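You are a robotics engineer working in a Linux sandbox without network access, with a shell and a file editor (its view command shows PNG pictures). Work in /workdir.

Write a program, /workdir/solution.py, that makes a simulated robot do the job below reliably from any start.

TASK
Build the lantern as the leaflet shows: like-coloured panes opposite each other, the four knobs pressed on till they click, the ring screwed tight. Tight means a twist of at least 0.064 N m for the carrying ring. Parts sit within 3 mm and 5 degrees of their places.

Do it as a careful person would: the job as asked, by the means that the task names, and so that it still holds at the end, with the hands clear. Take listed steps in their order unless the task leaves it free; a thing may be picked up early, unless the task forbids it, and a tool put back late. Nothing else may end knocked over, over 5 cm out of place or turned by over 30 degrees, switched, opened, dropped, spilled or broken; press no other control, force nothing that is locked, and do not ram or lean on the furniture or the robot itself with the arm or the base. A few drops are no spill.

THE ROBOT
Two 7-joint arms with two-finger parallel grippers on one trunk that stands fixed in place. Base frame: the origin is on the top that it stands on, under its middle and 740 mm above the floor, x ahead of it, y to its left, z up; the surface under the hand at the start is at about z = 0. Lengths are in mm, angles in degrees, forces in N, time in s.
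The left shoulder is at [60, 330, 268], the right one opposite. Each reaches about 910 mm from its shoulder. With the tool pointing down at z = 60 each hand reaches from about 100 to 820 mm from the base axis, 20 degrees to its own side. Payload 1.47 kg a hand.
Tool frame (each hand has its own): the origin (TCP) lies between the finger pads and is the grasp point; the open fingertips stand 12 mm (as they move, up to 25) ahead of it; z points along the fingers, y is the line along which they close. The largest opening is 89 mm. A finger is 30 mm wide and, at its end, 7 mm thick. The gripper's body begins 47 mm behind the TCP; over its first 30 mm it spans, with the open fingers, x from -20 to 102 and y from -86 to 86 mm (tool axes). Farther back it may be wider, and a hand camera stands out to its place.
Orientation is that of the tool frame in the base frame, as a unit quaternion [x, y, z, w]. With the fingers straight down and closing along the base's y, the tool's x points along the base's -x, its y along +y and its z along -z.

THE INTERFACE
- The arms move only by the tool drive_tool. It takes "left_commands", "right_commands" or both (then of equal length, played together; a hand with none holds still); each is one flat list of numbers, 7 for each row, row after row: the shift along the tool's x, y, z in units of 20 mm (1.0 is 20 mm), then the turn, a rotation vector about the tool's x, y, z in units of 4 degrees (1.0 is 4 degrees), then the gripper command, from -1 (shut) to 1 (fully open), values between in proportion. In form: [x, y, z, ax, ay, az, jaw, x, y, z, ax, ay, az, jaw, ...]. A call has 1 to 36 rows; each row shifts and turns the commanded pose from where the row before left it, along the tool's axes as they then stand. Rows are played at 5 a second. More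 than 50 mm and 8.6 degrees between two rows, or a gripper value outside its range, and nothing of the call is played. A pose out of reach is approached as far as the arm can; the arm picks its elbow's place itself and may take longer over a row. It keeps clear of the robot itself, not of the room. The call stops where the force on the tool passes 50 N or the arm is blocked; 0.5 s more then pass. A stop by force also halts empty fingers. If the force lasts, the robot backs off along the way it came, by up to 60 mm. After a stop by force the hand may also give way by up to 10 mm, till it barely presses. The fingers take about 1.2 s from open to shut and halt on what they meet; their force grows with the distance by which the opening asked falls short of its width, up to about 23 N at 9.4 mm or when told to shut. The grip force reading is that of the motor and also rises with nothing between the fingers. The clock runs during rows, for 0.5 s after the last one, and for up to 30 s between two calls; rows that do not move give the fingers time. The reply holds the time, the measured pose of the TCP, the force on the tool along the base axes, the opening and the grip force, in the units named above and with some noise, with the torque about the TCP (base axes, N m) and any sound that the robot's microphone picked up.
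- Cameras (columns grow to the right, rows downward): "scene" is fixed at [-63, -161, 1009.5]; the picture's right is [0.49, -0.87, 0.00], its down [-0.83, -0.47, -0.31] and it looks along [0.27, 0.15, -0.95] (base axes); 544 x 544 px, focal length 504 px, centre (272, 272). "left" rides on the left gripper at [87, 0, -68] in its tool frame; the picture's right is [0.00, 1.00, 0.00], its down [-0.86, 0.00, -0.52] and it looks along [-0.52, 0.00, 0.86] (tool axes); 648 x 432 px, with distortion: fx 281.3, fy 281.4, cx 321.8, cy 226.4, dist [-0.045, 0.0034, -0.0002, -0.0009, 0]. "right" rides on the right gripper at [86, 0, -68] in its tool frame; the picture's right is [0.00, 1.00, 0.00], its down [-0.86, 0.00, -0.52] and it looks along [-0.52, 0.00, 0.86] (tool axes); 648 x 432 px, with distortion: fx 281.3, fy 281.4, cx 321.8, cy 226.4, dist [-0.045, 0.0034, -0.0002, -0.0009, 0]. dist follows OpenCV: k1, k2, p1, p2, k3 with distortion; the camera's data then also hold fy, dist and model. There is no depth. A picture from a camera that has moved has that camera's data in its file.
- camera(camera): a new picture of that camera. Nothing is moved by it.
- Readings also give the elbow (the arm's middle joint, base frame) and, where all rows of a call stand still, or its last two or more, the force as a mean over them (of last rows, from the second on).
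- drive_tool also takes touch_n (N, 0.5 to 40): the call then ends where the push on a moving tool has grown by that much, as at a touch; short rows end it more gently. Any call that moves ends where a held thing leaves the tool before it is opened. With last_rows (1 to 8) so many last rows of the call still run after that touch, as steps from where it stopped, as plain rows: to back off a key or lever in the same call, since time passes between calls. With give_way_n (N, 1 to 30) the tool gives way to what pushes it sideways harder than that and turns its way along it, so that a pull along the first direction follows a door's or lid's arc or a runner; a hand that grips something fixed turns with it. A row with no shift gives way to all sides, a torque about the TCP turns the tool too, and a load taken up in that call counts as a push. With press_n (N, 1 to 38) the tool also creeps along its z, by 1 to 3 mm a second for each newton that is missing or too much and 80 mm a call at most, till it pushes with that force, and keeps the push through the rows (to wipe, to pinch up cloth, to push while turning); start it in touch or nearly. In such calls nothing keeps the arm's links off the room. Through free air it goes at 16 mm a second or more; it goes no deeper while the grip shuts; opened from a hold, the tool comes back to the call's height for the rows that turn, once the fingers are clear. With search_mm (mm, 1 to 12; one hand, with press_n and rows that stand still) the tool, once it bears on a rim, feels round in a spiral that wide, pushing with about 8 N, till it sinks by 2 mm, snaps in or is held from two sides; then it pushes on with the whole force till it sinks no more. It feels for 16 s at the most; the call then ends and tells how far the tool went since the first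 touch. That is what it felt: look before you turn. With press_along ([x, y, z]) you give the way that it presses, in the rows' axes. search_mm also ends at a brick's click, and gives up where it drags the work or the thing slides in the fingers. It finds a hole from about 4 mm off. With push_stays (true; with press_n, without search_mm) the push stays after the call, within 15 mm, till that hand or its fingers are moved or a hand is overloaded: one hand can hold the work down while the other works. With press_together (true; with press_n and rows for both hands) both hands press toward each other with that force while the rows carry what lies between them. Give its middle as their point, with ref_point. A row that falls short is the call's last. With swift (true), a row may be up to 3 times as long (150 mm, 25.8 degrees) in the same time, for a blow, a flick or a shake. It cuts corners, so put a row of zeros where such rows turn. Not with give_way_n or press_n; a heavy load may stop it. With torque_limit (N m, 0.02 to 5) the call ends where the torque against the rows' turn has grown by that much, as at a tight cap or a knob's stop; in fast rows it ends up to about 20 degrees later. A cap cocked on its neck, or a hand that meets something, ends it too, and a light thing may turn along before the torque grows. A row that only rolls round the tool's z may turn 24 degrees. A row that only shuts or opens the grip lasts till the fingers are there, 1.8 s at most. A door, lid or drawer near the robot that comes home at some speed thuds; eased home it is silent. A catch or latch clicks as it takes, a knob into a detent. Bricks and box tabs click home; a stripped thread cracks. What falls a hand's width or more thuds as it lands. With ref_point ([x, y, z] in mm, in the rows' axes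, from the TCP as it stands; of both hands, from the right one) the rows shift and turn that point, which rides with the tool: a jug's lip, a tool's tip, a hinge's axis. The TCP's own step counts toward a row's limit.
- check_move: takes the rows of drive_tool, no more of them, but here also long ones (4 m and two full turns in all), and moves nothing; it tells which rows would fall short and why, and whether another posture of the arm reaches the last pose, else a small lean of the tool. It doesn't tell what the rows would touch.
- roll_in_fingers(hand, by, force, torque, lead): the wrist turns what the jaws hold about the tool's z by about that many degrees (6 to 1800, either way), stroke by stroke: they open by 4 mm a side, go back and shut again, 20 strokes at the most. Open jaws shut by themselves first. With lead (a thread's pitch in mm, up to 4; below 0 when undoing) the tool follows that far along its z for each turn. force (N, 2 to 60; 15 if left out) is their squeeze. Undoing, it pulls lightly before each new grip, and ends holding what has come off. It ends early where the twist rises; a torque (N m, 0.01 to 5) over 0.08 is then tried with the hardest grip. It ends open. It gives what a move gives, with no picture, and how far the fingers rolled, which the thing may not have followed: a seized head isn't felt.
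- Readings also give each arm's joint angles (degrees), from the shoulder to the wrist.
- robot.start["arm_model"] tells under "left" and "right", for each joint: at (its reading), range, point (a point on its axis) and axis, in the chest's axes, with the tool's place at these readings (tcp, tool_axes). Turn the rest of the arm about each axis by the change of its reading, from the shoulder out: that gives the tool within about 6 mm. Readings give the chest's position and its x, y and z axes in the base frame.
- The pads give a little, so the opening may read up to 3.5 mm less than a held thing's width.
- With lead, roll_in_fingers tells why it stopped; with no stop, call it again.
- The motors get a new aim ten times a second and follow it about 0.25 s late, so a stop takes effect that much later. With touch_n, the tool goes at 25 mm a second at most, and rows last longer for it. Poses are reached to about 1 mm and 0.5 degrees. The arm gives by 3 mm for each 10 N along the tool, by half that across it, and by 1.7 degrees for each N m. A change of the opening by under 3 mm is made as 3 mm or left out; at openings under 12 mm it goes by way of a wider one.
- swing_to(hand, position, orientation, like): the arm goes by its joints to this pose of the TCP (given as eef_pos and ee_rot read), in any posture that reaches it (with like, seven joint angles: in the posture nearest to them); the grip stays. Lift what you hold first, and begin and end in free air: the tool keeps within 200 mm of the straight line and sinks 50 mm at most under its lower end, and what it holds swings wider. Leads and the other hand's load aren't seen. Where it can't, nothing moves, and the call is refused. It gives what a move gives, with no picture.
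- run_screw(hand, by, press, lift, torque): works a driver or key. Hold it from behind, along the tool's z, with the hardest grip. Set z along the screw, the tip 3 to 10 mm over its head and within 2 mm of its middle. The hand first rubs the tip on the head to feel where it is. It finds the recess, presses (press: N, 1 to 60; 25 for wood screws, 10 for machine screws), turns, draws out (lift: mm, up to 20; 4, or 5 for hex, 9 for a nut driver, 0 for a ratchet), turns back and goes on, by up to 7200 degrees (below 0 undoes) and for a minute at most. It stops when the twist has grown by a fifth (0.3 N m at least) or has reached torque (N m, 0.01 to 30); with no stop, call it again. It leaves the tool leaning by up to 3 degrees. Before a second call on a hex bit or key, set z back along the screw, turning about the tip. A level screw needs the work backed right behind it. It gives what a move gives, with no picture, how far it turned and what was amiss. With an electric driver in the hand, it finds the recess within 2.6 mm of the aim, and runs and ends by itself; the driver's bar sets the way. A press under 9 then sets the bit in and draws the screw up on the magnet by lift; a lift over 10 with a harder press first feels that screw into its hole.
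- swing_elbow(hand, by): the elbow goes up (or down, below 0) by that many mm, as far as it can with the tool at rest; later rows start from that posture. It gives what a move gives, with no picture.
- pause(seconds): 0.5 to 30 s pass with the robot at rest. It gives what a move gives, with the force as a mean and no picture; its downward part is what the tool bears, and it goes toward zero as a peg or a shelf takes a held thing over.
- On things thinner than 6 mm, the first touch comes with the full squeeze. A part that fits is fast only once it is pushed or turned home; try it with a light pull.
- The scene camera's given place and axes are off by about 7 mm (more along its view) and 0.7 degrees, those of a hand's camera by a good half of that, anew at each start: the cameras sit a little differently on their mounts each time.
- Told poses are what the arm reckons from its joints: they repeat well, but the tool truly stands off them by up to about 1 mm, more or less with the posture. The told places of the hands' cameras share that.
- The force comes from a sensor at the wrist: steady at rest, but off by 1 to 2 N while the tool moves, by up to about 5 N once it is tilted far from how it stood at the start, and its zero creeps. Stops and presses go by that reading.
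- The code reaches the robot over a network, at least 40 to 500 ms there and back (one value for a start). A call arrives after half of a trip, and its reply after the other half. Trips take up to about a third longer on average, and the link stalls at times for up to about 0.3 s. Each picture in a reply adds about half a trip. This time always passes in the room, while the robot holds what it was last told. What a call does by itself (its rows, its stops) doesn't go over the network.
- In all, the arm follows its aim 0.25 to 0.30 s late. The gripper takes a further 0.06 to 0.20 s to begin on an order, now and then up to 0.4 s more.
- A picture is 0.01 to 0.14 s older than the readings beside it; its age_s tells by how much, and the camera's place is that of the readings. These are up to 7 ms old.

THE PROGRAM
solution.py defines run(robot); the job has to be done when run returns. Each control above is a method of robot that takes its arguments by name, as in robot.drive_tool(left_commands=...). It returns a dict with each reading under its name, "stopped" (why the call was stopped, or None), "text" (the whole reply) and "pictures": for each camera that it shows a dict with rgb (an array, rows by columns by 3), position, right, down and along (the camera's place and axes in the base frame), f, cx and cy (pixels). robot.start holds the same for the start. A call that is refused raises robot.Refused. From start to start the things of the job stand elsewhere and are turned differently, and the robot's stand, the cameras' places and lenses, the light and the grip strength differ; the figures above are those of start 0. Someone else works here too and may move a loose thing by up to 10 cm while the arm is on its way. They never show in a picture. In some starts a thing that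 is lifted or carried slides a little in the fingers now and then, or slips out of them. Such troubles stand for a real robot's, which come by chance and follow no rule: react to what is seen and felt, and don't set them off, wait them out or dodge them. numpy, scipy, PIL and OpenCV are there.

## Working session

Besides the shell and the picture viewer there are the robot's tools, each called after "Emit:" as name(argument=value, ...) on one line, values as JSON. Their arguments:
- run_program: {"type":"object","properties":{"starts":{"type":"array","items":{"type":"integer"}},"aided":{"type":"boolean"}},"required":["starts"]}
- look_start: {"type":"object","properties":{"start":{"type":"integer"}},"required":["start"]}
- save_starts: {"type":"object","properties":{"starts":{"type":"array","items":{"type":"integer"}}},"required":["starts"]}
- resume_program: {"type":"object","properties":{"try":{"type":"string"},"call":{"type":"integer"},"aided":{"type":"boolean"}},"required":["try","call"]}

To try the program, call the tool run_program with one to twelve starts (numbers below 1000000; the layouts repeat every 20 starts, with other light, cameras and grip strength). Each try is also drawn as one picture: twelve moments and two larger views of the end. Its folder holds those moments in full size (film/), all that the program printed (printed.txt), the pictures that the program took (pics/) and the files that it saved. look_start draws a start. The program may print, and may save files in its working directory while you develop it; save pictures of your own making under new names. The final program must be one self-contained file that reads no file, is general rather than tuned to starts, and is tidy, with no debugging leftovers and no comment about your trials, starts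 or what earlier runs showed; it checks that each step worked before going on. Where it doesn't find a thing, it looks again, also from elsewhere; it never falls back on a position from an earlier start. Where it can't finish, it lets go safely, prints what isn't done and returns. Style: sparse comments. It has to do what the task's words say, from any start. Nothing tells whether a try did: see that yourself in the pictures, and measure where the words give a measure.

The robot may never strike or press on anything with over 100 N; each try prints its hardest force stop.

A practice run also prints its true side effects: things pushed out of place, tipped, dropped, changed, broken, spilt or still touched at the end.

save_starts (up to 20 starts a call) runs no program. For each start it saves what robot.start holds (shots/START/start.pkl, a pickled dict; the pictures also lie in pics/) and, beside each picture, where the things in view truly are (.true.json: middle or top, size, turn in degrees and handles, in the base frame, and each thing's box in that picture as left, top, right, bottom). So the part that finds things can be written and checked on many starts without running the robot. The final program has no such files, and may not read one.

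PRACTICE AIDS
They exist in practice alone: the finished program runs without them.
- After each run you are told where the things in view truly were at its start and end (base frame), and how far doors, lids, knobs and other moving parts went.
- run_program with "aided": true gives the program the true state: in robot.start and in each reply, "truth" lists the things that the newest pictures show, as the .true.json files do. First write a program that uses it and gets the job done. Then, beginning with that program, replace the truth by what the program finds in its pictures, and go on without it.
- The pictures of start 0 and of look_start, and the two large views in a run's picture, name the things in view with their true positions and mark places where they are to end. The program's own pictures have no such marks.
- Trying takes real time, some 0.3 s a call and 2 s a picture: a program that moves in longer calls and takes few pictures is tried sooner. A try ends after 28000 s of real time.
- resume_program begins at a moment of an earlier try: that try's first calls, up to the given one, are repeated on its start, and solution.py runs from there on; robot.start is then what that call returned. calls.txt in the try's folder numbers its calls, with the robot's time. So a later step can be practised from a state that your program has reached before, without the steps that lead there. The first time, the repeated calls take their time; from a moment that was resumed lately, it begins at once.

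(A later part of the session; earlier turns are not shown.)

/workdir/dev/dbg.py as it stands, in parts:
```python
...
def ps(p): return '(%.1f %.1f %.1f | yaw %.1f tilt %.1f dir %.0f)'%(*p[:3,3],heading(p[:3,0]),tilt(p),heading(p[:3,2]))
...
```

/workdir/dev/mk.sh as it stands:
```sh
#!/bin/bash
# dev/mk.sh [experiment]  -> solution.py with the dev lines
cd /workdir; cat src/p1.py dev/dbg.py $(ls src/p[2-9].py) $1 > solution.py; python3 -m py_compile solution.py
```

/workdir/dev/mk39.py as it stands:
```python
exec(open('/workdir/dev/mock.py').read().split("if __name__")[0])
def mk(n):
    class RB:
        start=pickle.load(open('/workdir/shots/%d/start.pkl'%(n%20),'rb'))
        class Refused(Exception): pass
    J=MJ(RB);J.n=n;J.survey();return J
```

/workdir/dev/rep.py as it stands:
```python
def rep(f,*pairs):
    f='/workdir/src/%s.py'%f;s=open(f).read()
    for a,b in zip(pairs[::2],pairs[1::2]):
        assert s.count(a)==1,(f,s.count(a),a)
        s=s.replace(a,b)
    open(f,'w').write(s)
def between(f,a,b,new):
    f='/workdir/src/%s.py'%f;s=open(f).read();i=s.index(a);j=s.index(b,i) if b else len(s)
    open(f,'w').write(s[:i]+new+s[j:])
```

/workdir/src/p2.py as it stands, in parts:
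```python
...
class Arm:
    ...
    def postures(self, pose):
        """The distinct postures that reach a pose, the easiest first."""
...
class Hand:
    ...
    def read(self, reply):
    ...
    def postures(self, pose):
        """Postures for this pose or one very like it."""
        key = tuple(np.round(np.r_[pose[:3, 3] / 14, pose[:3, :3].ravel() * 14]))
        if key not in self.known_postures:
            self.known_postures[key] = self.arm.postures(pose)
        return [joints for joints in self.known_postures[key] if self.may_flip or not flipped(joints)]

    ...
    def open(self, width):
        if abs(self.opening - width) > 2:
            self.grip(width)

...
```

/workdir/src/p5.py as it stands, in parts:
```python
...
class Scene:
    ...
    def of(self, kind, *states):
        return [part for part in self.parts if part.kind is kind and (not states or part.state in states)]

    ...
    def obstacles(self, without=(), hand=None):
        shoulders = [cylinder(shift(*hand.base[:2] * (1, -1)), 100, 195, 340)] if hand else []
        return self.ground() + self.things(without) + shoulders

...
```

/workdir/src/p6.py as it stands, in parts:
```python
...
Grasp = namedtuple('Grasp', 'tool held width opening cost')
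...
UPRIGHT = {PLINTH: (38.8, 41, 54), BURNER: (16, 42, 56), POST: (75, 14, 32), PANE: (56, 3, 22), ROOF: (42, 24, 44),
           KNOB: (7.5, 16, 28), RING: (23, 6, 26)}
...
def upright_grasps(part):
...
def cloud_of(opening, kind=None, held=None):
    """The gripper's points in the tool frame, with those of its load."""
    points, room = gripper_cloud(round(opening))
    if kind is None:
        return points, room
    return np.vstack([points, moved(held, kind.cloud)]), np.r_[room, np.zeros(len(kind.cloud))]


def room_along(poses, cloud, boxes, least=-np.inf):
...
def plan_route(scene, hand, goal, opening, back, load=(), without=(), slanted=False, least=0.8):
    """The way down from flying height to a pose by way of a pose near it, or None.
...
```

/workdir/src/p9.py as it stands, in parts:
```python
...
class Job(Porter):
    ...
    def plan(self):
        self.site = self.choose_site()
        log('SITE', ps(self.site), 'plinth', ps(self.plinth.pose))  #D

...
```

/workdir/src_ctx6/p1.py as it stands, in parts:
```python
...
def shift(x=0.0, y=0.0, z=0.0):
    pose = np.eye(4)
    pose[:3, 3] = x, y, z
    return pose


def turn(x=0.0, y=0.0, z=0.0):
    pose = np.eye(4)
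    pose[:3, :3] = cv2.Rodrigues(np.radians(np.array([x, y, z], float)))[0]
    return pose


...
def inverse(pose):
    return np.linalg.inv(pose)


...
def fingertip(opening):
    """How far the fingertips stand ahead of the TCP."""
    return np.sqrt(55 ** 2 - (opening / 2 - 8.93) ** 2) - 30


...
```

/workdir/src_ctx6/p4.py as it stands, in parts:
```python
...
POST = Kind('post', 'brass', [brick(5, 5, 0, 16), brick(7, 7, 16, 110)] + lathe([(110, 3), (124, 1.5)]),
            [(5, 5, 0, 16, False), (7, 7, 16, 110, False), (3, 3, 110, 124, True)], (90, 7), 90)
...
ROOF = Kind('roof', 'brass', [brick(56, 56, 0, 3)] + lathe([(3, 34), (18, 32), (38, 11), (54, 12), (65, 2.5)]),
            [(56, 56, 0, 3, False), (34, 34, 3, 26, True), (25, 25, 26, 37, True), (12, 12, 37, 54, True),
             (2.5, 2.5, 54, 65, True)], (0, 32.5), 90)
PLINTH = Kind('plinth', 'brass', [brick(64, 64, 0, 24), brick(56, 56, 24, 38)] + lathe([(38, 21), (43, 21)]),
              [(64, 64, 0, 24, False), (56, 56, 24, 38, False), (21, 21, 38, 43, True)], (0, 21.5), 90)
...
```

```bash
cd /workdir; cat > dev/t41.py <<'E'
exec(open('/workdir/dev/mk39.py').read())
for n in (29,25,21,22,26,27,28,36,38,39):
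  J=mk(n);S=J.scene;roof=S.of(ROOF)[0];print(n,ps(roof.pose))
  J.plan();J.plinth.pose=J.site;J.plinth.state='fitted'
  for p in S.of(POST): p.state='lost'
  for g in upright_grasps(roof):
    for h in J.hands:
        r=plan_route(S,h,g.tool,g.opening,55,(ROOF,g.held),[roof])
        if n==29 or r: print('  ',h.name,ps(g.tool),'%.1f'%room_along([g.tool],cloud_of(44),S.obstacles([roof],h)),[p.round() for p in h.postures(g.tool)][:2],r and (round(r.cost,1),r.joints.round()))
E
OMP_NUM_THREADS=1 python3 dev/t41.py
```

```text
29 (219.8 287.7 20.0 | yaw 1.8 tilt 0.0 dir 77)
   left (219.8 287.7 86.9 | yaw 1.8 tilt 180.0 dir -103) 23.8 [] None
   right (219.8 287.7 86.9 | yaw 1.8 tilt 180.0 dir -103) -4.2 [array([75., 41.,  0., 82., -0., 57., 74.])] None
   left (219.8 287.7 86.9 | yaw 91.8 tilt 180.0 dir -103) 17.5 [] None
   right (219.8 287.7 86.9 | yaw 91.8 tilt 180.0 dir -103) -0.6 [array([ 75.,  41.,   0.,  82.,  -0.,  57., -16.])] None
   left (219.8 287.7 86.9 | yaw -178.2 tilt 180.0 dir -103) -19.0 [] None
   right (219.8 287.7 86.9 | yaw -178.2 tilt 180.0 dir -103) -19.0 [array([  75.,   41.,   -0.,   82.,    0.,   57., -106.])] None
   left (219.8 287.7 86.9 | yaw -88.2 tilt 180.0 dir -103) 17.5 [] None
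   right (219.8 287.7 86.9 | yaw -88.2 tilt 180.0 dir -103) 0.9 [array([ 88.,  42., -18.,  82.,  14.,  58., 156.])] None
25 (222.3 242.5 20.0 | yaw 1.3 tilt 0.0 dir -99)
   right (222.3 242.5 86.9 | yaw 1.3 tilt 180.0 dir 81) 12.9 [array([74., 33.,  0., 96., -0., 52., 73.])] (np.float64(2.5), array([74., 24.,  0., 82.,  0., 74., 73.]))
   right (222.3 242.5 86.9 | yaw 91.3 tilt 180.0 dir 81) 15.4 [array([ 74.,  33.,   0.,  96.,  -0.,  52., -17.])] (np.float64(1.6), array([ 74.,  24.,   0.,  82.,   0.,  74., -17.]))
   right (222.3 242.5 86.9 | yaw -88.7 tilt 180.0 dir 81) 19.5 [array([ 88.,  34., -17.,  95.,  12.,  52., 155.]), array([  30.,   50.,   59.,   93.,  -47.,   64., -170.])] (np.float64(3.9), array([ 88.,  25., -17.,  82.,   8.,  74., 158.]))
21 (279.3 398.3 20.0 | yaw 0.7 tilt 0.0 dir -92)
   left (279.3 398.3 86.9 | yaw 0.7 tilt 180.0 dir 88) 40.0 [array([-17., -37.,  -0., 175.,  -0.,  43., -17.])] (np.float64(4.5), array([-17., -52.,  -0., 154.,  -0.,  78., -17.]))
   left (279.3 398.3 86.9 | yaw 90.7 tilt 180.0 dir 88) 40.0 [array([-17., -37.,  -0., 175.,  -0.,  43.,  74.])] (np.float64(5.4), array([-17., -52.,  -0., 154.,  -0.,  78.,  73.]))
   left (279.3 398.3 86.9 | yaw -179.3 tilt 180.0 dir 88) 40.0 [array([-30., -38.,  17., 174.,  15.,  44., 153.]), array([  29.,  -56.,  -56.,  171.,  -52.,   61., -160.])] (np.float64(6.5), array([-34., -53.,  12., 154.,  10.,  79., 152.]))
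   left (279.3 398.3 86.9 | yaw -89.3 tilt 180.0 dir 88) 40.0 [array([ -17.,  -37.,    0.,  175.,    0.,   43., -107.])] (np.float64(3.9), array([ -17.,  -52.,    0.,  154.,    0.,   78., -107.]))
22 (228.2 298.6 20.0 | yaw 0.6 tilt 0.0 dir -139)
   right (228.2 298.6 86.9 | yaw 0.6 tilt 180.0 dir 41) 3.9 [array([75., 44.,  0., 77., -0., 59., 74.])] (np.float64(2.7), array([72., 27., -0., 77.,  0., 76., 71.]))
26 (281.9 346.4 20.0 | yaw -0.2 tilt 0.0 dir -95)
   left (281.9 346.4 86.9 | yaw -0.2 tilt 180.0 dir 85) 40.0 [array([ -4., -40.,  -0., 176.,  -0.,  44.,  -4.])] (np.float64(5.2), array([ -4., -54.,  -0., 155.,  -0.,  79.,  -4.]))
   right (281.9 346.4 86.9 | yaw -0.2 tilt 180.0 dir 85) 40.0 [array([72., 63.,  0., 43., -0., 74., 72.]), array([72., 85., -1.,  3.,  1., 92., 72.])] (np.float64(3.3), array([70., 44., -0., 50.,  0., 86., 70.]))
   left (281.9 346.4 86.9 | yaw 89.8 tilt 180.0 dir 85) 40.0 [array([ -4., -40.,  -0., 176.,  -0.,  44.,  86.])] (np.float64(4.3), array([ -4., -54.,  -0., 155.,  -0.,  79.,  86.]))
   right (281.9 346.4 86.9 | yaw 89.8 tilt 180.0 dir 85) 40.0 [array([ 72.,  63.,   0.,  43.,  -0.,  74., -18.]), array([ 72.,  85.,   0.,   3.,  -0.,  92., -18.])] (np.float64(2.4), array([ 70.,  44.,  -0.,  50.,   0.,  86., -20.]))
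   left (281.9 346.4 86.9 | yaw 179.8 tilt 180.0 dir 85) 37.9 [array([-28., -44.,  32., 175.,  29.,  49., 155.]), array([  29.,  -48.,  -43.,  174.,  -39.,   53., -157.])] (np.float64(4.9), array([-36., -59.,  22., 154.,  19.,  83., 154.]))
   right (281.9 346.4 86.9 | yaw 179.8 tilt 180.0 dir 85) 11.8 [array([  72.,   63.,   -0.,   43.,    0.,   74., -108.]), array([  72.,   85.,   -0.,    3.,    0.,   92., -108.])] (np.float64(1.8), array([  70.,   44.,   -0.,   49.,    0.,   86., -110.]))
   left (281.9 346.4 86.9 | yaw -90.2 tilt 180.0 dir 85) 40.0 [array([ -4., -40.,   0., 176.,   0.,  44., -95.])] (np.float64(6.1), array([ -4., -54.,  -0., 155.,  -0.,  79., -94.]))
   right (281.9 346.4 86.9 | yaw -90.2 tilt 180.0 dir 85) 40.0 [array([ 78.,  64., -15.,  42.,  14.,  75., 158.])] (np.float64(4.9), array([ 76.,  45., -13.,  49.,   9.,  86., 156.]))
27 (293.1 338.8 20.0 | yaw -1.5 tilt 0.0 dir 88)
   left (293.1 338.8 86.9 | yaw -1.5 tilt 180.0 dir -92) 40.0 [array([ -2., -36.,  -0., 174.,  -0.,  42.,  -4.])] (np.float64(4.3), array([ -2., -51.,   0., 154.,   0.,  77.,  -4.]))
   right (293.1 338.8 86.9 | yaw -1.5 tilt 180.0 dir -92) 40.0 [array([71., 61.,  0., 46., -0., 73., 72.])] (np.float64(3.2), array([69., 43., -0., 52.,  0., 85., 70.]))
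   left (293.1 338.8 86.9 | yaw 88.5 tilt 180.0 dir -92) 40.0 [array([ -2., -36.,  -0., 174.,  -0.,  42.,  86.])] (np.float64(5.2), array([ -2., -51.,  -0., 154.,  -0.,  77.,  86.]))
   right (293.1 338.8 86.9 | yaw 88.5 tilt 180.0 dir -92) 40.0 [array([ 71.,  61.,   0.,  46.,  -0.,  72., -18.])] (np.float64(2.3), array([ 69.,  43.,  -0.,  52.,   0.,  85., -20.]))
   left (293.1 338.8 86.9 | yaw 178.5 tilt 180.0 dir -92) 40.0 [array([-28., -40.,  33., 173.,  29.,  47., 156.]), array([  31.,  -44.,  -42.,  172.,  -37.,   50., -157.])] (np.float64(7.1), array([-35., -56.,  24., 153.,  20.,  82., 154.]))
   right (293.1 338.8 86.9 | yaw 178.5 tilt 180.0 dir -92) 22.0 [array([  71.,   61.,   -0.,   46.,   -0.,   72., -108.])] (np.float64(1.8), array([  69.,   43.,   -0.,   52.,    0.,   85., -110.]))
   left (293.1 338.8 86.9 | yaw -91.5 tilt 180.0 dir -92) 40.0 [array([ -2., -36.,   0., 174.,   0.,  42., -94.])] (np.float64(3.6), array([ -2., -51.,   0., 154.,   0.,  77., -94.]))
   right (293.1 338.8 86.9 | yaw -91.5 tilt 180.0 dir -92) 40.0 [array([ 77.,  62., -15.,  46.,  14.,  73., 157.])] (np.float64(4.8), array([ 76.,  43., -14.,  52.,   9.,  85., 156.]))
28 (224.0 194.5 20.0 | yaw 1.0 tilt 0.0 dir 112)
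   left (224.0 194.5 86.9 | yaw 1.0 tilt 180.0 dir -68) 40.0 [array([ 39., -43.,   0., 178.,   0.,  46.,  40.])] (np.float64(6.0), array([ 39., -56.,   0., 156.,   0.,  80.,  40.]))
   right (224.0 194.5 86.9 | yaw 1.0 tilt 180.0 dir -68) 40.0 [array([ 73.,  25.,   0., 108.,  -0.,  47.,  72.])] (np.float64(1.4), array([73., 15.,  0., 95., -0., 70., 72.]))
   left (224.0 194.5 86.9 | yaw 91.0 tilt 180.0 dir -68) 40.0 [array([ 39., -43.,   0., 177.,   0.,  46., 130.])] (np.float64(6.9), array([ 40., -56.,   0., 156.,   0.,  80., 131.]))
   right (224.0 194.5 86.9 | yaw 91.0 tilt 180.0 dir -68) 39.4 [array([ 73.,  25.,  -0., 108.,  -0.,  47., -18.])] (np.float64(1.8), array([ 73.,  15.,   0.,  95.,  -0.,  70., -18.]))
   left (224.0 194.5 86.9 | yaw -179.0 tilt 180.0 dir -68) 40.0 [array([  40.,  -43.,   -0.,  177.,   -0.,   46., -139.]), array([-21., -92.,  70., 171.,  70.,  96., 169.])] (np.float64(4.9), array([  40.,  -56.,   -0.,  156.,   -0.,   80., -139.]))
   right (224.0 194.5 86.9 | yaw -179.0 tilt 180.0 dir -68) 25.3 [array([  73.,   25.,    0.,  108.,   -0.,   47., -108.])] (np.float64(2.7), array([  73.,   15.,    0.,   95.,   -0.,   70., -108.]))
   left (224.0 194.5 86.9 | yaw -89.0 tilt 180.0 dir -68) 40.0 [array([ 40., -43.,  -0., 177.,  -0.,  46., -49.])] (np.float64(5.1), array([ 40., -56.,  -0., 156.,  -0.,  80., -49.]))
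   right (224.0 194.5 86.9 | yaw -89.0 tilt 180.0 dir -68) 40.0 [array([ 87.,  26., -16., 108.,   9.,  47., 155.]), array([  20.,   46.,   64.,  105.,  -48.,   61., -168.])] (np.float64(2.0), array([ 85.,  15., -14.,  95.,   4.,  70., 159.]))
36 (238.0 338.6 20.0 | yaw 2.1 tilt 0.0 dir 87)
   right (238.0 338.6 86.9 | yaw 2.1 tilt 180.0 dir -93) 14.1 [array([75., 55.,  0., 58., -0., 67., 73.])] (np.float64(3.0), array([73., 38., -0., 60.,  0., 82., 71.]))
38 (281.4 295.9 20.0 | yaw 0.1 tilt 0.0 dir 87)
   left (281.4 295.9 86.9 | yaw 0.1 tilt 180.0 dir -93) 40.0 [array([  9., -39.,   0., 176.,   0.,  44.,   9.])] (np.float64(5.0), array([  9., -53.,   0., 155.,   0.,  79.,   9.]))
   right (281.4 295.9 86.9 | yaw 0.1 tilt 180.0 dir -93) 40.0 [array([70., 47.,  0., 72., -0., 61., 70.])] (np.float64(2.8), array([71., 44.,  0., 51., -0., 85., 70.]))
   left (281.4 295.9 86.9 | yaw 90.1 tilt 180.0 dir -93) 40.0 [array([  9., -39.,  -0., 176.,  -0.,  44.,  99.])] (np.float64(5.9), array([  9., -53.,   0., 155.,   0.,  79.,  99.]))
   right (281.4 295.9 86.9 | yaw 90.1 tilt 180.0 dir -93) 40.0 [array([ 71.,  47.,   0.,  72.,  -0.,  61., -20.])] (np.float64(1.9), array([ 71.,  44.,   0.,  51.,   0.,  85., -20.]))
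   left (281.4 295.9 86.9 | yaw -179.9 tilt 180.0 dir -93) 38.2 [array([  29.,  -42.,  -27.,  175.,  -24.,   47., -154.]), array([-29., -50.,  48., 173.,  44.,  55., 158.])] (np.float64(4.7), array([  35.,  -57.,  -19.,  154.,  -16.,   81., -153.]))
   right (281.4 295.9 86.9 | yaw -179.9 tilt 180.0 dir -93) 12.0 [array([  71.,   47.,   -0.,   72.,    0.,   61., -110.])] (np.float64(1.1), array([  68.,   30.,   -0.,   73.,    0.,   77., -112.]))
   left (281.4 295.9 86.9 | yaw -89.9 tilt 180.0 dir -93) 40.0 [array([  9., -39.,   0., 176.,   0.,  44., -81.])] (np.float64(4.3), array([  9., -53.,   0., 155.,   0.,  79., -81.]))
   right (281.4 295.9 86.9 | yaw -89.9 tilt 180.0 dir -93) 40.0 [array([ 79.,  48., -13.,  71.,  11.,  62., 155.])] (np.float64(4.0), array([ 77.,  44., -13.,  51.,   9.,  86., 157.]))
39 (281.8 345.9 20.0 | yaw -0.1 tilt 0.0 dir 116)
   left (281.8 345.9 86.9 | yaw -0.1 tilt 180.0 dir -64) 40.0 [array([ -4., -40.,  -0., 176.,  -0.,  44.,  -4.])] (np.float64(5.1), array([ -4., -54.,  -0., 155.,   0.,  79.,  -4.]))
   right (281.8 345.9 86.9 | yaw -0.1 tilt 180.0 dir -64) 40.0 [array([72., 63.,  0., 43., -0., 74., 72.]), array([72., 85., -1.,  3.,  1., 92., 72.])] (np.float64(3.3), array([70., 44., -0., 50.,  0., 86., 70.]))
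   left (281.8 345.9 86.9 | yaw 89.9 tilt 180.0 dir -64) 40.0 [array([ -4., -40.,  -0., 176.,  -0.,  44.,  86.])] (np.float64(6.0), array([ -4., -54.,  -0., 155.,  -0.,  79.,  86.]))
   right (281.8 345.9 86.9 | yaw 89.9 tilt 180.0 dir -64) 40.0 [array([ 72.,  63.,   0.,  43.,  -0.,  74., -18.]), array([ 72.,  85.,   0.,   3.,  -0.,  92., -18.])] (np.float64(2.4), array([ 70.,  44.,  -0.,  50.,   0.,  86., -20.]))
   left (281.8 345.9 86.9 | yaw 179.9 tilt 180.0 dir -64) 38.1 [array([-28., -44.,  32., 175.,  30.,  48., 155.]), array([  29.,  -48.,  -42.,  174.,  -39.,   53., -157.])] (np.float64(7.7), array([-36., -59.,  22., 154.,  19.,  83., 154.]))
   right (281.8 345.9 86.9 | yaw 179.9 tilt 180.0 dir -64) 12.0 [array([  72.,   63.,   -0.,   43.,    0.,   74., -108.]), array([  72.,   85.,   -0.,    3.,    0.,   92., -108.])] (np.float64(1.9), array([  70.,   44.,   -0.,   50.,    0.,   86., -110.]))
   left (281.8 345.9 86.9 | yaw -90.1 tilt 180.0 dir -64) 40.0 [array([ -4., -40.,   0., 176.,   0.,  44., -94.])] (np.float64(4.2), array([ -4., -54.,   0., 155.,   0.,  79., -94.]))
   right (281.8 345.9 86.9 | yaw -90.1 tilt 180.0 dir -64) 40.0 [array([ 78.,  64., -15.,  43.,  14.,  75., 157.])] (np.float64(4.9), array([ 76.,  45., -13.,  50.,   9.,  86., 156.]))
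```

```bash
cd /workdir; pkill -f dev/mock.py; cat dev/rep.py; cat > /tmp/e.py <<'E'
exec(open('/workdir/dev/rep.py').read())
between('p6','def upright_grasps(part):','def grasp_from_above','''def upright_grasps(part):
    tip, width, opening = UPRIGHT[part.kind]
    grasps = []
    for lean in (0, 14, -14) if part.kind is ROOF else (0,):
        held = turn(x=180) @ shift(z=-fingertip(width)) @ turn(y=lean) @ shift(z=-tip)
        if part.kind is PLINTH:
            # The jaws seat best on the boss midway between the multiples of 30 degrees.
            ways = [(part.pose, held @ turn(z=yaw)) for yaw in range(15, 360, 30)]
        else:
            ways = [(part.pose @ turn(z=yaw), held) for yaw in range(0, 360, part.kind.period)]
        grasps += [Grasp(pose @ inverse(held), held, width, opening, abs(lean) / 3) for pose, held in ways]
    return grasps


''')
E
python3 /tmp/e.py; sed -n 1,30p src/p6.py; bash dev/mk.sh; sed -i 's/for n in (29,25,21,22,26,27,28,36,38,39)/for n in (29,22,36)/' dev/t41.py; OMP_NUM_THREADS=1 python3 dev/t41.py | grep -v None
```

```text
def rep(f,*pairs):
    f='/workdir/src/%s.py'%f;s=open(f).read()
    for a,b in zip(pairs[::2],pairs[1::2]):
        assert s.count(a)==1,(f,s.count(a),a)
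        s=s.replace(a,b)
    open(f,'w').write(s)
def between(f,a,b,new):
    f='/workdir/src/%s.py'%f;s=open(f).read();i=s.index(a);j=s.index(b,i) if b else len(s)
    open(f,'w').write(s[:i]+new+s[j:])
# ---------------------------------------------------------------- grasps

Grasp = namedtuple('Grasp', 'tool held width opening cost')

# A standing part: how far down its axis the fingertips go, its width there and the opening to come with.
UPRIGHT = {PLINTH: (38.8, 41, 54), BURNER: (16, 42, 56), POST: (75, 14, 32), PANE: (56, 3, 22), ROOF: (42, 24, 44),
           KNOB: (7.5, 16, 28), RING: (23, 6, 26)}
# A lying part: the place on its axis to hold it by, its offset in the fingers and how far they reach past it.
# The first hold leaves the part's foot free, so that it can be fitted.
LYING = {BURNER: [(25, 0, 9)], KNOB: [(13, -7, 5.8)], RING: [(30, 0, 4.2), (6, 10, 5.5)]}


def upright_grasps(part):
    tip, width, opening = UPRIGHT[part.kind]
    grasps = []
    for lean in (0, 14, -14) if part.kind is ROOF else (0,):
        held = turn(x=180) @ shift(z=-fingertip(width)) @ turn(y=lean) @ shift(z=-tip)
        if part.kind is PLINTH:
            # The jaws seat best on the boss midway between the multiples of 30 degrees.
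            ways = [(part.pose, held @ turn(z=yaw)) for yaw in range(15, 360, 30)]
        else:
            ways = [(part.pose @ turn(z=yaw), held) for yaw in range(0, 360, part.kind.period)]
        grasps += [Grasp(pose @ inverse(held), held, width, opening, abs(lean) / 3) for pose, held in ways]
    return grasps


def grasp_from_above(part, place, offset, depth, skew, lean, cant, slack, cost):
    frame = flat(*moved(part.pose, (0, 0, place)), heading(part.pose[:3, 2]) + 180 + skew)
    frame = frame @ turn(y=lean) @ turn(x=cant) @ DOWN @ shift(-offset)
    x, y, z = moved(inverse(frame) @ part.pose, part.kind.points).T
29 (219.8 287.7 20.0 | yaw 1.8 tilt 0.0 dir 77)
   left (225.8 287.9 86.2 | yaw 1.8 tilt 166.0 dir -178) 39.7 [array([ 10., -39.,   1., 173.,   4.,  59.,  10.])] (np.float64(4.4), array([ 10., -51.,   0., 152.,   3.,  93.,  12.]))
   right (225.8 287.9 86.2 | yaw 1.8 tilt 166.0 dir -178) 26.3 [array([70., 46.,  1., 73., 13., 66., 63.])] (np.float64(2.7), array([70., 42.,  1., 54., 12., 89., 68.]))
22 (228.2 298.6 20.0 | yaw 0.6 tilt 0.0 dir -139)
   right (228.2 298.6 86.9 | yaw 0.6 tilt 180.0 dir 41) 3.9 [array([75., 44.,  0., 77., -0., 59., 74.])] (np.float64(2.7), array([72., 27., -0., 77.,  0., 76., 71.]))
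   left (234.2 298.7 86.2 | yaw -179.4 tilt 166.0 dir -179) 6.8 [array([  33.,  -41.,  -30.,  172.,  -19.,   61., -156.]), array([-34., -49.,  49., 170.,  37.,  69., 159.])] (np.float64(4.1), array([  35.,  -44.,  -13.,  148.,   -3.,   88., -152.]))
   left (234.2 298.7 86.2 | yaw 0.6 tilt 166.0 dir -179) 39.7 [array([  7., -37.,   1., 172.,   3.,  58.,   7.])] (np.float64(4.0), array([  7., -50.,   0., 151.,   2.,  92.,   8.]))
   right (234.2 298.7 86.2 | yaw 0.6 tilt 166.0 dir -179) 34.3 [array([70., 49.,  1., 68., 13., 68., 64.])] (np.float64(2.8), array([69., 47.,  1., 45., 12., 93., 69.]))
36 (238.0 338.6 20.0 | yaw 2.1 tilt 0.0 dir 87)
   right (238.0 338.6 86.9 | yaw 2.1 tilt 180.0 dir -93) 14.1 [array([75., 55.,  0., 58., -0., 67., 73.])] (np.float64(3.0), array([73., 38., -0., 60.,  0., 82., 71.]))
   left (244.0 338.8 86.2 | yaw -177.9 tilt 166.0 dir -178) 16.1 [array([-37., -42.,  40., 170.,  27.,  63., 158.]), array([  33.,  -42.,  -41.,  170.,  -28.,   63., -158.])] (np.float64(7.1), array([-41., -55.,  28., 150.,  17.,  96., 154.]))
   left (244.0 338.8 86.2 | yaw 2.1 tilt 166.0 dir -178) 39.7 [array([ -3., -34.,  -0., 171.,  -0.,  57.,  -0.])] (np.float64(3.5), array([ -3., -48.,  -0., 150.,  -0.,  91.,  -1.]))
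   right (244.0 338.8 86.2 | yaw 2.1 tilt 166.0 dir -178) 39.7 [array([70., 65.,  1., 40., 12., 81., 66.])] (np.float64(3.3), array([67., 48.,  1., 44., 12., 94., 66.]))
```

Emit:
run_program(starts=[85,89,90,83,96,88,87,81], aided=true)

```text
start 85: the program ran to its end; ended at 1308 s after 930 calls; force stops 0; side effects: none; picture: runs/021_start85/film.png
truly, at the start (base frame, mm): lantern plinth middle [238.0, -8.0, 34.0], turned -89.0 degrees; copper oil burner middle [421.0, 190.0, 19.0], turned -82.0 degrees; grooved post middle [340.0, 315.0, 78.0], turned -89.0 degrees; red jali pane middle [323.0, -169.0, 63.0], turned 1.0 degrees; grooved post middle [342.0, 265.0, 78.0], turned -89.0 degrees; green jali pane middle [325.0, -269.0, 63.0], turned 1.0 degrees; grooved post middle [343.0, 215.0, 78.0], turned -89.0 degrees; red jali pane middle [324.0, -219.0, 63.0], turned 1.0 degrees; grooved post middle [344.0, 165.0, 78.0], turned -89.0 degrees; green jali pane middle [326.0, -319.0, 63.0], turned 1.0 degrees; domed lantern roof middle [222.0, 242.0, 53.0], turned -89.0 degrees; acorn knob middle [184.0, -99.0, 20.0], turned 117.0 degrees; acorn knob middle [218.0, 96.0, 20.0], turned -102.0 degrees; acorn knob middle [249.0, -141.0, 20.0], turned 119.0 degrees; acorn knob middle [267.0, -355.0, 20.0], turned -136.0 degrees; carrying ring middle [282.0, 118.0, 18.0], turned 133.0 degrees
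truly, at the end (base frame, mm): lantern plinth middle [319.0, -16.0, 34.0], turned -89.0 degrees; grooved post middle [274.0, 26.0, 96.0], turned -179.0 degrees; red jali pane middle [276.0, -17.0, 97.0], turned 92.0 degrees; grooved post middle [277.0, -60.0, 96.0], turned -89.0 degrees; green jali pane middle [317.0, 27.0, 97.0], turned 2.0 degrees; grooved post middle [360.0, 28.0, 96.0], turned -89.0 degrees; red jali pane middle [361.0, -15.0, 97.0], turned 92.0 degrees; grooved post middle [363.0, -58.0, 96.0], turned -88.0 degrees; domed lantern roof middle [319.0, -16.0, 178.0], turned -89.0 degrees; acorn knob middle [361.0, 28.0, 163.0], turned 35.0 degrees; acorn knob middle [363.0, -58.0, 161.0], turned -70.0 degrees; acorn knob middle [408.0, -31.0, 8.0], turned -171.0 degrees; acorn knob middle [277.0, -60.0, 161.0], turned -78.0 degrees; carrying ring middle [283.0, 117.0, 18.0], turned 133.0 degrees
Not done: knob, ring (no knob can be taken).

start 89: the program ran to its end; ended at 985 s after 748 calls; force stops 0; side effects: none; picture: runs/021_start89/film.png
truly, at the start (base frame, mm): lantern plinth middle [238.0, 41.0, 34.0], turned -88.0 degrees; copper oil burner middle [391.0, -67.0, 28.0], turned -38.0 degrees; grooved post middle [338.0, 364.0, 78.0], turned -88.0 degrees; red jali pane middle [323.0, -120.0, 63.0], turned 2.0 degrees; grooved post middle [340.0, 314.0, 78.0], turned -88.0 degrees; green jali pane middle [326.0, -220.0, 63.0], turned 2.0 degrees; grooved post middle [341.0, 264.0, 78.0], turned -88.0 degrees; red jali pane middle [325.0, -170.0, 63.0], turned 2.0 degrees; grooved post middle [343.0, 214.0, 78.0], turned -88.0 degrees; green jali pane middle [328.0, -270.0, 63.0], turned 2.0 degrees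; domed lantern roof middle [220.0, 290.0, 53.0], turned -88.0 degrees; acorn knob middle [219.0, 137.0, 20.0], turned 124.0 degrees; acorn knob middle [189.0, -70.0, 20.0], turned 173.0 degrees; acorn knob middle [257.0, -111.0, 20.0], turned 168.0 degrees; carrying ring middle [364.0, 68.0, 18.0], turned 56.0 degrees; jali lantern leaflet middle [554.0, 48.0, 133.0], turned -93.0 degrees
truly, at the end (base frame, mm): lantern plinth middle [260.0, 42.0, 34.0], turned -88.0 degrees; grooved post middle [216.0, 84.0, 96.0], turned -88.0 degrees; green jali pane middle [260.0, 86.0, 97.0], turned 2.0 degrees; grooved post middle [302.0, 87.0, 96.0], turned -88.0 degrees; acorn knob middle [191.0, 180.0, 20.0], turned 77.0 degrees; acorn knob middle [305.0, 1.0, 161.0], turned -55.0 degrees; carrying ring middle [364.0, 69.0, 18.0], turned 56.0 degrees
Not done: knob, ring (no hand can get there).

start 90: the program ran to its end; ended at 1472 s after 872 calls; force stops 0; side effects: none; picture: runs/021_start90/film.png
truly, at the start (base frame, mm): lantern plinth middle [196.0, 47.0, 32.0], turned -13.0 degrees; copper oil burner middle [355.0, 123.0, 28.0], turned -112.0 degrees; grooved post middle [401.0, 416.0, 78.0], turned -90.0 degrees; red jali pane middle [371.0, -67.0, 63.0], turned 0.0 degrees; grooved post middle [401.0, 366.0, 78.0], turned -90.0 degrees; green jali pane middle [371.0, -167.0, 63.0], turned 0.0 degrees; grooved post middle [401.0, 316.0, 78.0], turned -90.0 degrees; red jali pane middle [371.0, -117.0, 63.0], turned 0.0 degrees; grooved post middle [401.0, 266.0, 78.0], turned -90.0 degrees; green jali pane middle [371.0, -217.0, 63.0], turned 0.0 degrees; domed lantern roof middle [281.0, 346.0, 53.0], turned -90.0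 degrees; acorn knob middle [279.0, -98.0, 20.0], turned -39.0 degrees; acorn knob middle [231.0, -98.0, 20.0], turned 178.0 degrees; acorn knob middle [192.0, -123.0, 8.0], turned 61.0 degrees; acorn knob middle [271.0, -130.0, 20.0], turned 115.0 degrees; carrying ring middle [343.0, 217.0, 18.0], turned -62.0 degrees
truly, at the end (base frame, mm): lantern plinth middle [300.0, 47.0, 34.0], turned 0.0 degrees; grooved post middle [257.0, 4.0, 96.0], turned -180.0 degrees; red jali pane middle [257.0, 46.0, 97.0], turned -91.0 degrees; grooved post middle [343.0, 3.0, 96.0], turned 180.0 degrees; grooved post middle [257.0, 90.0, 96.0], turned -90.0 degrees; green jali pane middle [300.0, 3.0, 97.0], turned -1.0 degrees; domed lantern roof middle [301.0, 47.0, 178.0], turned -90.0 degrees; acorn knob middle [257.0, 4.0, 161.0], turned -100.0 degrees; acorn knob middle [343.0, 3.0, 161.0], turned -56.0 degrees; acorn knob middle [257.0, 90.0, 161.0], turned 161.0 degrees; acorn knob middle [343.0, 89.0, 161.0], turned -27.0 degrees; carrying ring middle [301.0, 47.0, 224.0], turned -99.0 degrees

start 83: the program ran to its end; ended at 1736 s after 856 calls; force stops 0; side effects: none; picture: runs/021_start83/film.png
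truly, at the start (base frame, mm): lantern plinth middle [194.0, -71.0, 31.0], turned -177.0 degrees; copper oil burner middle [341.0, 179.0, 28.0], turned 150.0 degrees; grooved post middle [401.0, 416.0, 78.0], turned -90.0 degrees; red jali pane middle [371.0, -72.0, 62.0], turned 0.0 degrees; grooved post middle [401.0, 366.0, 78.0], turned -90.0 degrees; green jali pane middle [372.0, -172.0, 62.0], turned 0.0 degrees; grooved post middle [401.0, 316.0, 78.0], turned -90.0 degrees; red jali pane middle [371.0, -122.0, 62.0], turned 0.0 degrees; grooved post middle [401.0, 266.0, 78.0], turned -90.0 degrees; green jali pane middle [372.0, -222.0, 62.0], turned 0.0 degrees; domed lantern roof middle [281.0, 346.0, 53.0], turned -90.0 degrees; acorn knob middle [305.0, -236.0, 20.0], turned -100.0 degrees; acorn knob middle [195.0, 147.0, 8.0], turned 88.0 degrees; acorn knob middle [406.0, -250.0, 20.0], turned -94.0 degrees; acorn knob middle [188.0, 116.0, 8.0], turned 122.0 degrees; carrying ring middle [434.0, 115.0, 18.0], turned 74.0 degrees
truly, at the end (base frame, mm): lantern plinth middle [332.0, 56.0, 34.0], turned -180.0 degrees; grooved post middle [375.0, 99.0, 96.0], turned -180.0 degrees; red jali pane middle [289.0, 56.0, 97.0], turned 90.0 degrees; grooved post middle [289.0, 13.0, 96.0], turned -180.0 degrees; grooved post middle [289.0, 99.0, 96.0], turned -90.0 degrees; red jali pane middle [376.0, 56.0, 97.0], turned 90.0 degrees; grooved post middle [375.0, 13.0, 96.0], turned -90.0 degrees; green jali pane middle [333.0, 13.0, 97.0], turned 0.0 degrees; domed lantern roof middle [332.0, 56.0, 178.0], turned -91.0 degrees; acorn knob middle [375.0, 13.0, 161.0], turned -57.0 degrees; acorn knob middle [289.0, 99.0, 161.0], turned 58.0 degrees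; acorn knob middle [375.0, 99.0, 161.0], turned -41.0 degrees; acorn knob middle [289.0, 13.0, 161.0], turned 147.0 degrees; carrying ring middle [332.0, 56.0, 224.0], turned 45.0 degrees

start 96: the program ran to its end; ended at 1724 s after 952 calls; force stops 0; side effects: none; picture: runs/021_start96/film.png
truly, at the start (base frame, mm): lantern plinth middle [153.0, 186.0, 31.0], turned 102.0 degrees; copper oil burner middle [282.0, 244.0, 28.0], turned 118.0 degrees; grooved post middle [356.0, 413.0, 78.0], turned -88.0 degrees; red jali pane middle [343.0, -71.0, 63.0], turned 2.0 degrees; grooved post middle [358.0, 363.0, 78.0], turned -88.0 degrees; green jali pane middle [347.0, -171.0, 63.0], turned 2.0 degrees; grooved post middle [360.0, 313.0, 78.0], turned -88.0 degrees; red jali pane middle [345.0, -121.0, 63.0], turned 2.0 degrees; grooved post middle [361.0, 263.0, 78.0], turned -88.0 degrees; green jali pane middle [349.0, -221.0, 63.0], turned 2.0 degrees; domed lantern roof middle [239.0, 338.0, 53.0], turned -88.0 degrees; acorn knob middle [226.0, -298.0, 8.0], turned -39.0 degrees; acorn knob middle [164.0, -240.0, 8.0], turned 25.0 degrees; acorn knob middle [163.0, 41.0, 8.0], turned -129.0 degrees; acorn knob middle [168.0, -51.0, 8.0], turned 130.0 degrees; carrying ring middle [338.0, 59.0, 18.0], turned 146.0 degrees
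truly, at the end (base frame, mm): lantern plinth middle [310.0, 49.0, 34.0], turned 92.0 degrees; red jali pane middle [267.0, 47.0, 97.0], turned 92.0 degrees; grooved post middle [268.0, 4.0, 96.0], turned -176.0 degrees; grooved post middle [265.0, 90.0, 96.0], turned -178.0 degrees; grooved post middle [354.0, 7.0, 96.0], turned -88.0 degrees; domed lantern roof middle [310.0, 48.0, 178.0], turned -89.0 degrees; acorn knob middle [265.0, 90.0, 161.0], turned -2.0 degrees; acorn knob middle [351.0, 93.0, 161.0], turned -33.0 degrees; acorn knob middle [354.0, 7.0, 161.0], turned -49.0 degrees; acorn knob middle [268.0, 4.0, 161.0], turned 171.0 degrees; carrying ring middle [310.0, 48.0, 224.0], turned 153.0 degrees

start 88: the program ran to its end; ended at 1777 s after 1145 calls; force stops 0; side effects: none; picture: runs/021_start88/film.png
truly, at the start (base frame, mm): lantern plinth middle [221.0, -78.0, 34.0], turned -55.0 degrees; copper oil burner middle [421.0, 44.0, 19.0], turned -67.0 degrees; grooved post middle [342.0, 268.0, 78.0], turned -89.0 degrees; red jali pane middle [322.0, -216.0, 63.0], turned 1.0 degrees; grooved post middle [343.0, 218.0, 78.0], turned -89.0 degrees; green jali pane middle [324.0, -316.0, 63.0], turned 1.0 degrees; grooved post middle [344.0, 168.0, 78.0], turned -89.0 degrees; red jali pane middle [323.0, -266.0, 63.0], turned 1.0 degrees; grooved post middle [345.0, 118.0, 78.0], turned -89.0 degrees; green jali pane middle [325.0, -366.0, 63.0], turned 1.0 degrees; domed lantern roof middle [224.0, 196.0, 53.0], turned -89.0 degrees; acorn knob middle [184.0, -237.0, 20.0], turned 35.0 degrees; acorn knob middle [204.0, -293.0, 20.0], turned 76.0 degrees; acorn knob middle [255.0, -209.0, 20.0], turned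 -76.0 degrees; acorn knob middle [362.0, -402.0, 20.0], turned 139.0 degrees; carrying ring middle [404.0, -76.0, 13.0], turned 108.0 degrees
truly, at the end (base frame, mm): lantern plinth middle [278.0, 16.0, 34.0], turned -89.0 degrees; grooved post middle [234.0, 59.0, 96.0], turned 91.0 degrees; red jali pane middle [235.0, 16.0, 97.0], turned 92.0 degrees; grooved post middle [236.0, -28.0, 96.0], turned -89.0 degrees; grooved post middle [320.0, 60.0, 96.0], turned -88.0 degrees; red jali pane middle [321.0, 18.0, 97.0], turned 92.0 degrees; grooved post middle [322.0, -26.0, 96.0], turned -89.0 degrees; domed lantern roof middle [278.0, 17.0, 178.0], turned -90.0 degrees; acorn knob middle [236.0, -28.0, 161.0], turned -100.0 degrees; acorn knob middle [320.0, 60.0, 161.0], turned 49.0 degrees; acorn knob middle [322.0, -26.0, 161.0], turned -117.0 degrees; acorn knob middle [234.0, 59.0, 161.0], turned 106.0 degrees; carrying ring middle [278.0, 17.0, 224.0], turned -169.0 degrees

start 87: the program ran to its end; ended at 1499 s after 1107 calls; force stops 0; side effects: none; picture: runs/021_start87/film.png
truly, at the start (base frame, mm): lantern plinth middle [241.0, 86.0, 34.0], turned 37.0 degrees; copper oil burner middle [488.0, 229.0, 19.0], turned 50.0 degrees; grooved post middle [415.0, 405.0, 78.0], turned -91.0 degrees; red jali pane middle [373.0, -77.0, 63.0], turned -1.0 degrees; grooved post middle [414.0, 355.0, 78.0], turned -91.0 degrees; green jali pane middle [371.0, -177.0, 63.0], turned -1.0 degrees; grooved post middle [413.0, 305.0, 78.0], turned -91.0 degrees; red jali pane middle [372.0, -127.0, 63.0], turned -1.0 degrees; grooved post middle [411.0, 256.0, 78.0], turned -91.0 degrees; green jali pane middle [370.0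, -227.0, 63.0], turned -1.0 degrees; domed lantern roof middle [293.0, 338.0, 53.0], turned -91.0 degrees; acorn knob middle [268.0, -127.0, 20.0], turned -157.0 degrees; acorn knob middle [408.0, -265.0, 20.0], turned -141.0 degrees; acorn knob middle [193.0, -186.0, 8.0], turned 111.0 degrees; acorn knob middle [476.0, -226.0, 8.0], turned -12.0 degrees; carrying ring middle [400.0, 188.0, 18.0], turned 17.0 degrees
truly, at the end (base frame, mm): lantern plinth middle [297.0, 38.0, 34.0], turned -2.0 degrees; copper oil burner middle [296.0, 38.0, 66.0], turned 40.0 degrees; grooved post middle [255.0, 82.0, 96.0], turned -91.0 degrees; red jali pane middle [254.0, 40.0, 97.0], turned -91.0 degrees; grooved post middle [253.0, -4.0, 96.0], turned 179.0 degrees; green jali pane middle [299.0, 70.0, 97.0], turned -20.0 degrees; grooved post middle [342.0, 80.0, 96.0], turned -92.0 degrees; red jali pane middle [340.0, 37.0, 97.0], turned 88.0 degrees; grooved post middle [339.0, -6.0, 96.0], turned -92.0 degrees; green jali pane middle [287.0, -63.0, 24.0], turned -2.0 degrees; domed lantern roof middle [294.0, 338.0, 53.0], turned 78.0 degrees; acorn knob middle [268.0, -127.0, 20.0], turned -156.0 degrees; acorn knob middle [408.0, -264.0, 20.0], turned -142.0 degrees; acorn knob middle [193.0, -186.0, 8.0], turned 111.0 degrees; acorn knob middle [476.0, -226.0, 8.0], turned -12.0 degrees; carrying ring middle [400.0, 188.0, 18.0], turned 17.0 degrees
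Not done: roof, knob, ring (the roof does not go into its seat).

start 81: the program ran to its end; ended at 1236 s after 838 calls; force stops 0; side effects: none; picture: runs/021_start81/film.png
truly, at the start (base frame, mm): lantern plinth middle [226.0, 157.0, 34.0], turned 46.0 degrees; copper oil burner middle [398.0, 159.0, 28.0], turned -170.0 degrees; grooved post middle [393.0, 470.0, 78.0], turned -89.0 degrees; red jali pane middle [372.0, -14.0, 63.0], turned 1.0 degrees; grooved post middle [394.0, 420.0, 78.0], turned -89.0 degrees; green jali pane middle [374.0, -114.0, 63.0], turned 1.0 degrees; grooved post middle [395.0, 370.0, 78.0], turned -89.0 degrees; red jali pane middle [373.0, -64.0, 63.0], turned 1.0 degrees; grooved post middle [396.0, 320.0, 78.0], turned -89.0 degrees; green jali pane middle [375.0, -164.0, 63.0], turned 1.0 degrees; domed lantern roof middle [274.0, 398.0, 53.0], turned -89.0 degrees; acorn knob middle [285.0, -111.0, 20.0], turned 146.0 degrees; acorn knob middle [249.0, -13.0, 20.0], turned 153.0 degrees; acorn knob middle [303.0, 14.0, 20.0], turned -160.0 degrees; acorn knob middle [298.0, -226.0, 8.0], turned -47.0 degrees; carrying ring middle [339.0, 303.0, 18.0], turned -147.0 degrees
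truly, at the end (base frame, mm): lantern plinth middle [291.0, 136.0, 34.0], turned 91.0 degrees; grooved post middle [248.0, 93.0, 96.0], turned -180.0 degrees; grooved post middle [334.0, 94.0, 96.0], turned -179.0 degrees; green jali pane middle [248.0, 136.0, 97.0], turned 91.0 degrees; grooved post middle [247.0, 179.0, 96.0], turned -89.0 degrees; grooved post middle [333.0, 179.0, 96.0], turned -89.0 degrees; green jali pane middle [333.0, 137.0, 97.0], turned 91.0 degrees; domed lantern roof middle [291.0, 136.0, 178.0], turned -1.0 degrees; acorn knob middle [334.0, 93.0, 161.0], turned -91.0 degrees; acorn knob middle [333.0, 179.0, 161.0], turned -40.0 degrees; acorn knob middle [247.0, 179.0, 161.0], turned -177.0 degrees; acorn knob middle [248.0, 93.0, 161.0], turned -71.0 degrees; carrying ring middle [291.0, 136.0, 224.0], turned 162.0 degrees
```

```bash
cd /workdir; cat dev/lg.sh; for s in 85 89 90 83 96 88 87 81; do echo "== $s"; grep -E "FAILED" runs/021_start$s/log.txt | cut -c1-110 | sort | uniq -c; done; ls runs/021_start85 | head -20
```

```text
# dev/lg.sh RUN [all]  : log without the motion lines
if [ -z "$2" ]; then grep -vE '^ +[0-9]+\.[0-9] [lr] \[|^  pic|^ route|ident|redness' runs/$1/log.txt | cut -c1-200; else cut -c1-260 runs/$1/log.txt; fi
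== 85
     13 FAILED no knob can be taken
      1 FAILED the knob does not click
      2 FAILED the knob does not go into its seat
      1 FAILED the knob is not on its pin
== 89
     13 FAILED no hand can get there
      1 FAILED the fingers missed the plinth
      1 FAILED the left hand was stopped (stopped in row 1 (left hand): the held thing left the tool; the commanded po
      7 FAILED the plinth slipped
== 90
      1 FAILED the plinth is no longer where it was
== 83
      1 FAILED the plinth slipped
      1 FAILED the ring slipped
== 96
      4 FAILED no hand can get there
      1 FAILED the knob is no longer where it was
== 88
      1 FAILED the fingers meet something on the way to the knob
      1 FAILED the fingers missed the knob
      1 FAILED the knob is no longer where it was
      1 FAILED the knob slipped
      1 FAILED the left hand was stopped (stopped in row 5 (left hand): the arm was blocked; the commanded pose is now
      2 FAILED the post does not go into its seat
== 87
     13 FAILED the roof does not go into its seat
== 81
      1 FAILED the roof slipped
001_fingers.pkl
002_fingers.pkl
003_fingers.pkl
004_fingers.pkl
005_sweep.pkl
006_sweep.pkl
007_sweep.pkl
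008_sweep.pkl
009_sweep.pkl
010_sweep.pkl
011_sweep.pkl
012_sweep.pkl
013_sweep.pkl
014_sweep.pkl
015_sweep.pkl
016_sweep.pkl
017_view.pkl
018_view.pkl
019_view.pkl
020_view.pkl
```

```bash
cd /workdir; cat dev/dbg.py; grep -nE "^STEP|FAILED" runs/021_start87/log.txt | cut -c1-110 | head -80
```

```text
import pickle, time
np.set_printoptions(suppress=True,linewidth=170,precision=1)
LOG=open('log.txt','w');NPIC=[0];SCENE=[None]
def log(*a): print(*a,file=LOG,flush=True)
def ps(p): return '(%.1f %.1f %.1f | yaw %.1f tilt %.1f dir %.0f)'%(*p[:3,3],heading(p[:3,0]),tilt(p),heading(p[:3,2]))
def note(h,o):
    r=h.reply;ex=[l.split('; the commanded pose')[0].replace('the force on the tool changed by as much as was asked','touch') for l in r['text'].split('\n') if not l.startswith(('left_','right_','chest','time','left joints','right joints'))]
    log('  %5.1f'%r['time'],h.name[0],h.pose[:3,3],'e',h.pose[:3,3]-h.aim[:3,3],'F',h.force,'Tz',h.torque[2],'op',h.opening,{k:v for k,v in o.items() if k!='press_along'} or '',*ex)
def keep(h,r,v,tag):
    NPIC[0]+=1;n='%03d_%s'%(NPIC[0],tag);r=dict(r);r['state']={k:x for k,x in h.reply.items() if k not in('pictures','text','truth')}
    r['fix']=h.lens.fix.copy();r['felt']=h.lens.felt.copy();r['held']=h.held;S=SCENE[0];r['scene']=dict(tray=S.tray,leaflet=S.leaflet,parts=[(p.kind.name,p.pose,p.state,p.leaning,p.red) for p in S.parts]);r['offset']=np.median(h.lens.offsets,0);v.truth=r.get('truth');v.name=n
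    pickle.dump(r,open(n+'.pkl','wb'));log('  pic',n)
def tlog(vs,p):
    vs=vs if isinstance(vs,list) else [vs];k={'ring':'carrying'}.get(p.kind.name,p.kind.name)
    T=[t for v in vs for t in (getattr(v,'truth',None) or []) if k in t['name']];s='  %s %s%s at %s tilt %.0f dir %.0f'%(p.state,p.kind.name,' LEAN'*bool(p.leaning),p.middle,tilt(p.pose),heading(p.pose[:3,2]))
    if T:
        t=min(T,key=lambda t:length(p.middle-t['centre']));s+=' TRUE d %s tilt %s yaw %s'%(p.middle-t['centre'],t.get('tilt'),t['yaw'])
    log(s)
1:STEP survey @0
100:STEP plan @81
102:STEP tidy plinth @81
103:STEP set_plinth @81
124:STEP tidy burner @122
125:STEP fetch burner @122
154:STEP put_down left @160
164:STEP fetch burner @173
174:STEP fetch burner @182
190:STEP mount burner @202
208:STEP fetch post @216
222:STEP mount post @234
240:STEP fetch post @248
253:STEP mount post @263
271:STEP fetch post @277
284:STEP mount post @292
312:STEP fetch post @315
327:STEP mount post @332
347:STEP tidy pane @348
348:STEP fetch pane @348
361:STEP mount pane @368
378:STEP fetch pane @387
388:STEP mount pane @401
407:STEP fetch pane @422
417:STEP mount pane @437
442:STEP fetch pane @463
454:STEP mount pane @480
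475:STEP tidy roof @500
476:STEP fetch roof @500
493:STEP mount roof @507
506:FAILED the roof does not go into its seat
507:STEP mount roof @507
518:FAILED the roof does not go into its seat
519:STEP mount roof @507
681:FAILED the roof does not go into its seat
682:STEP mount roof @507
761:FAILED the roof does not go into its seat
762:STEP mount roof @507
841:FAILED the roof does not go into its seat
842:STEP mount roof @507
951:FAILED the roof does not go into its seat
952:STEP mount roof @507
1031:FAILED the roof does not go into its seat
1032:STEP mount roof @507
1111:FAILED the roof does not go into its seat
1112:STEP mount roof @507
1188:FAILED the roof does not go into its seat
1189:STEP mount roof @507
1268:FAILED the roof does not go into its seat
1269:STEP mount roof @507
1345:FAILED the roof does not go into its seat
1346:STEP mount roof @507
1422:FAILED the roof does not go into its seat
1423:STEP mount roof @507
1499:FAILED the roof does not go into its seat
```

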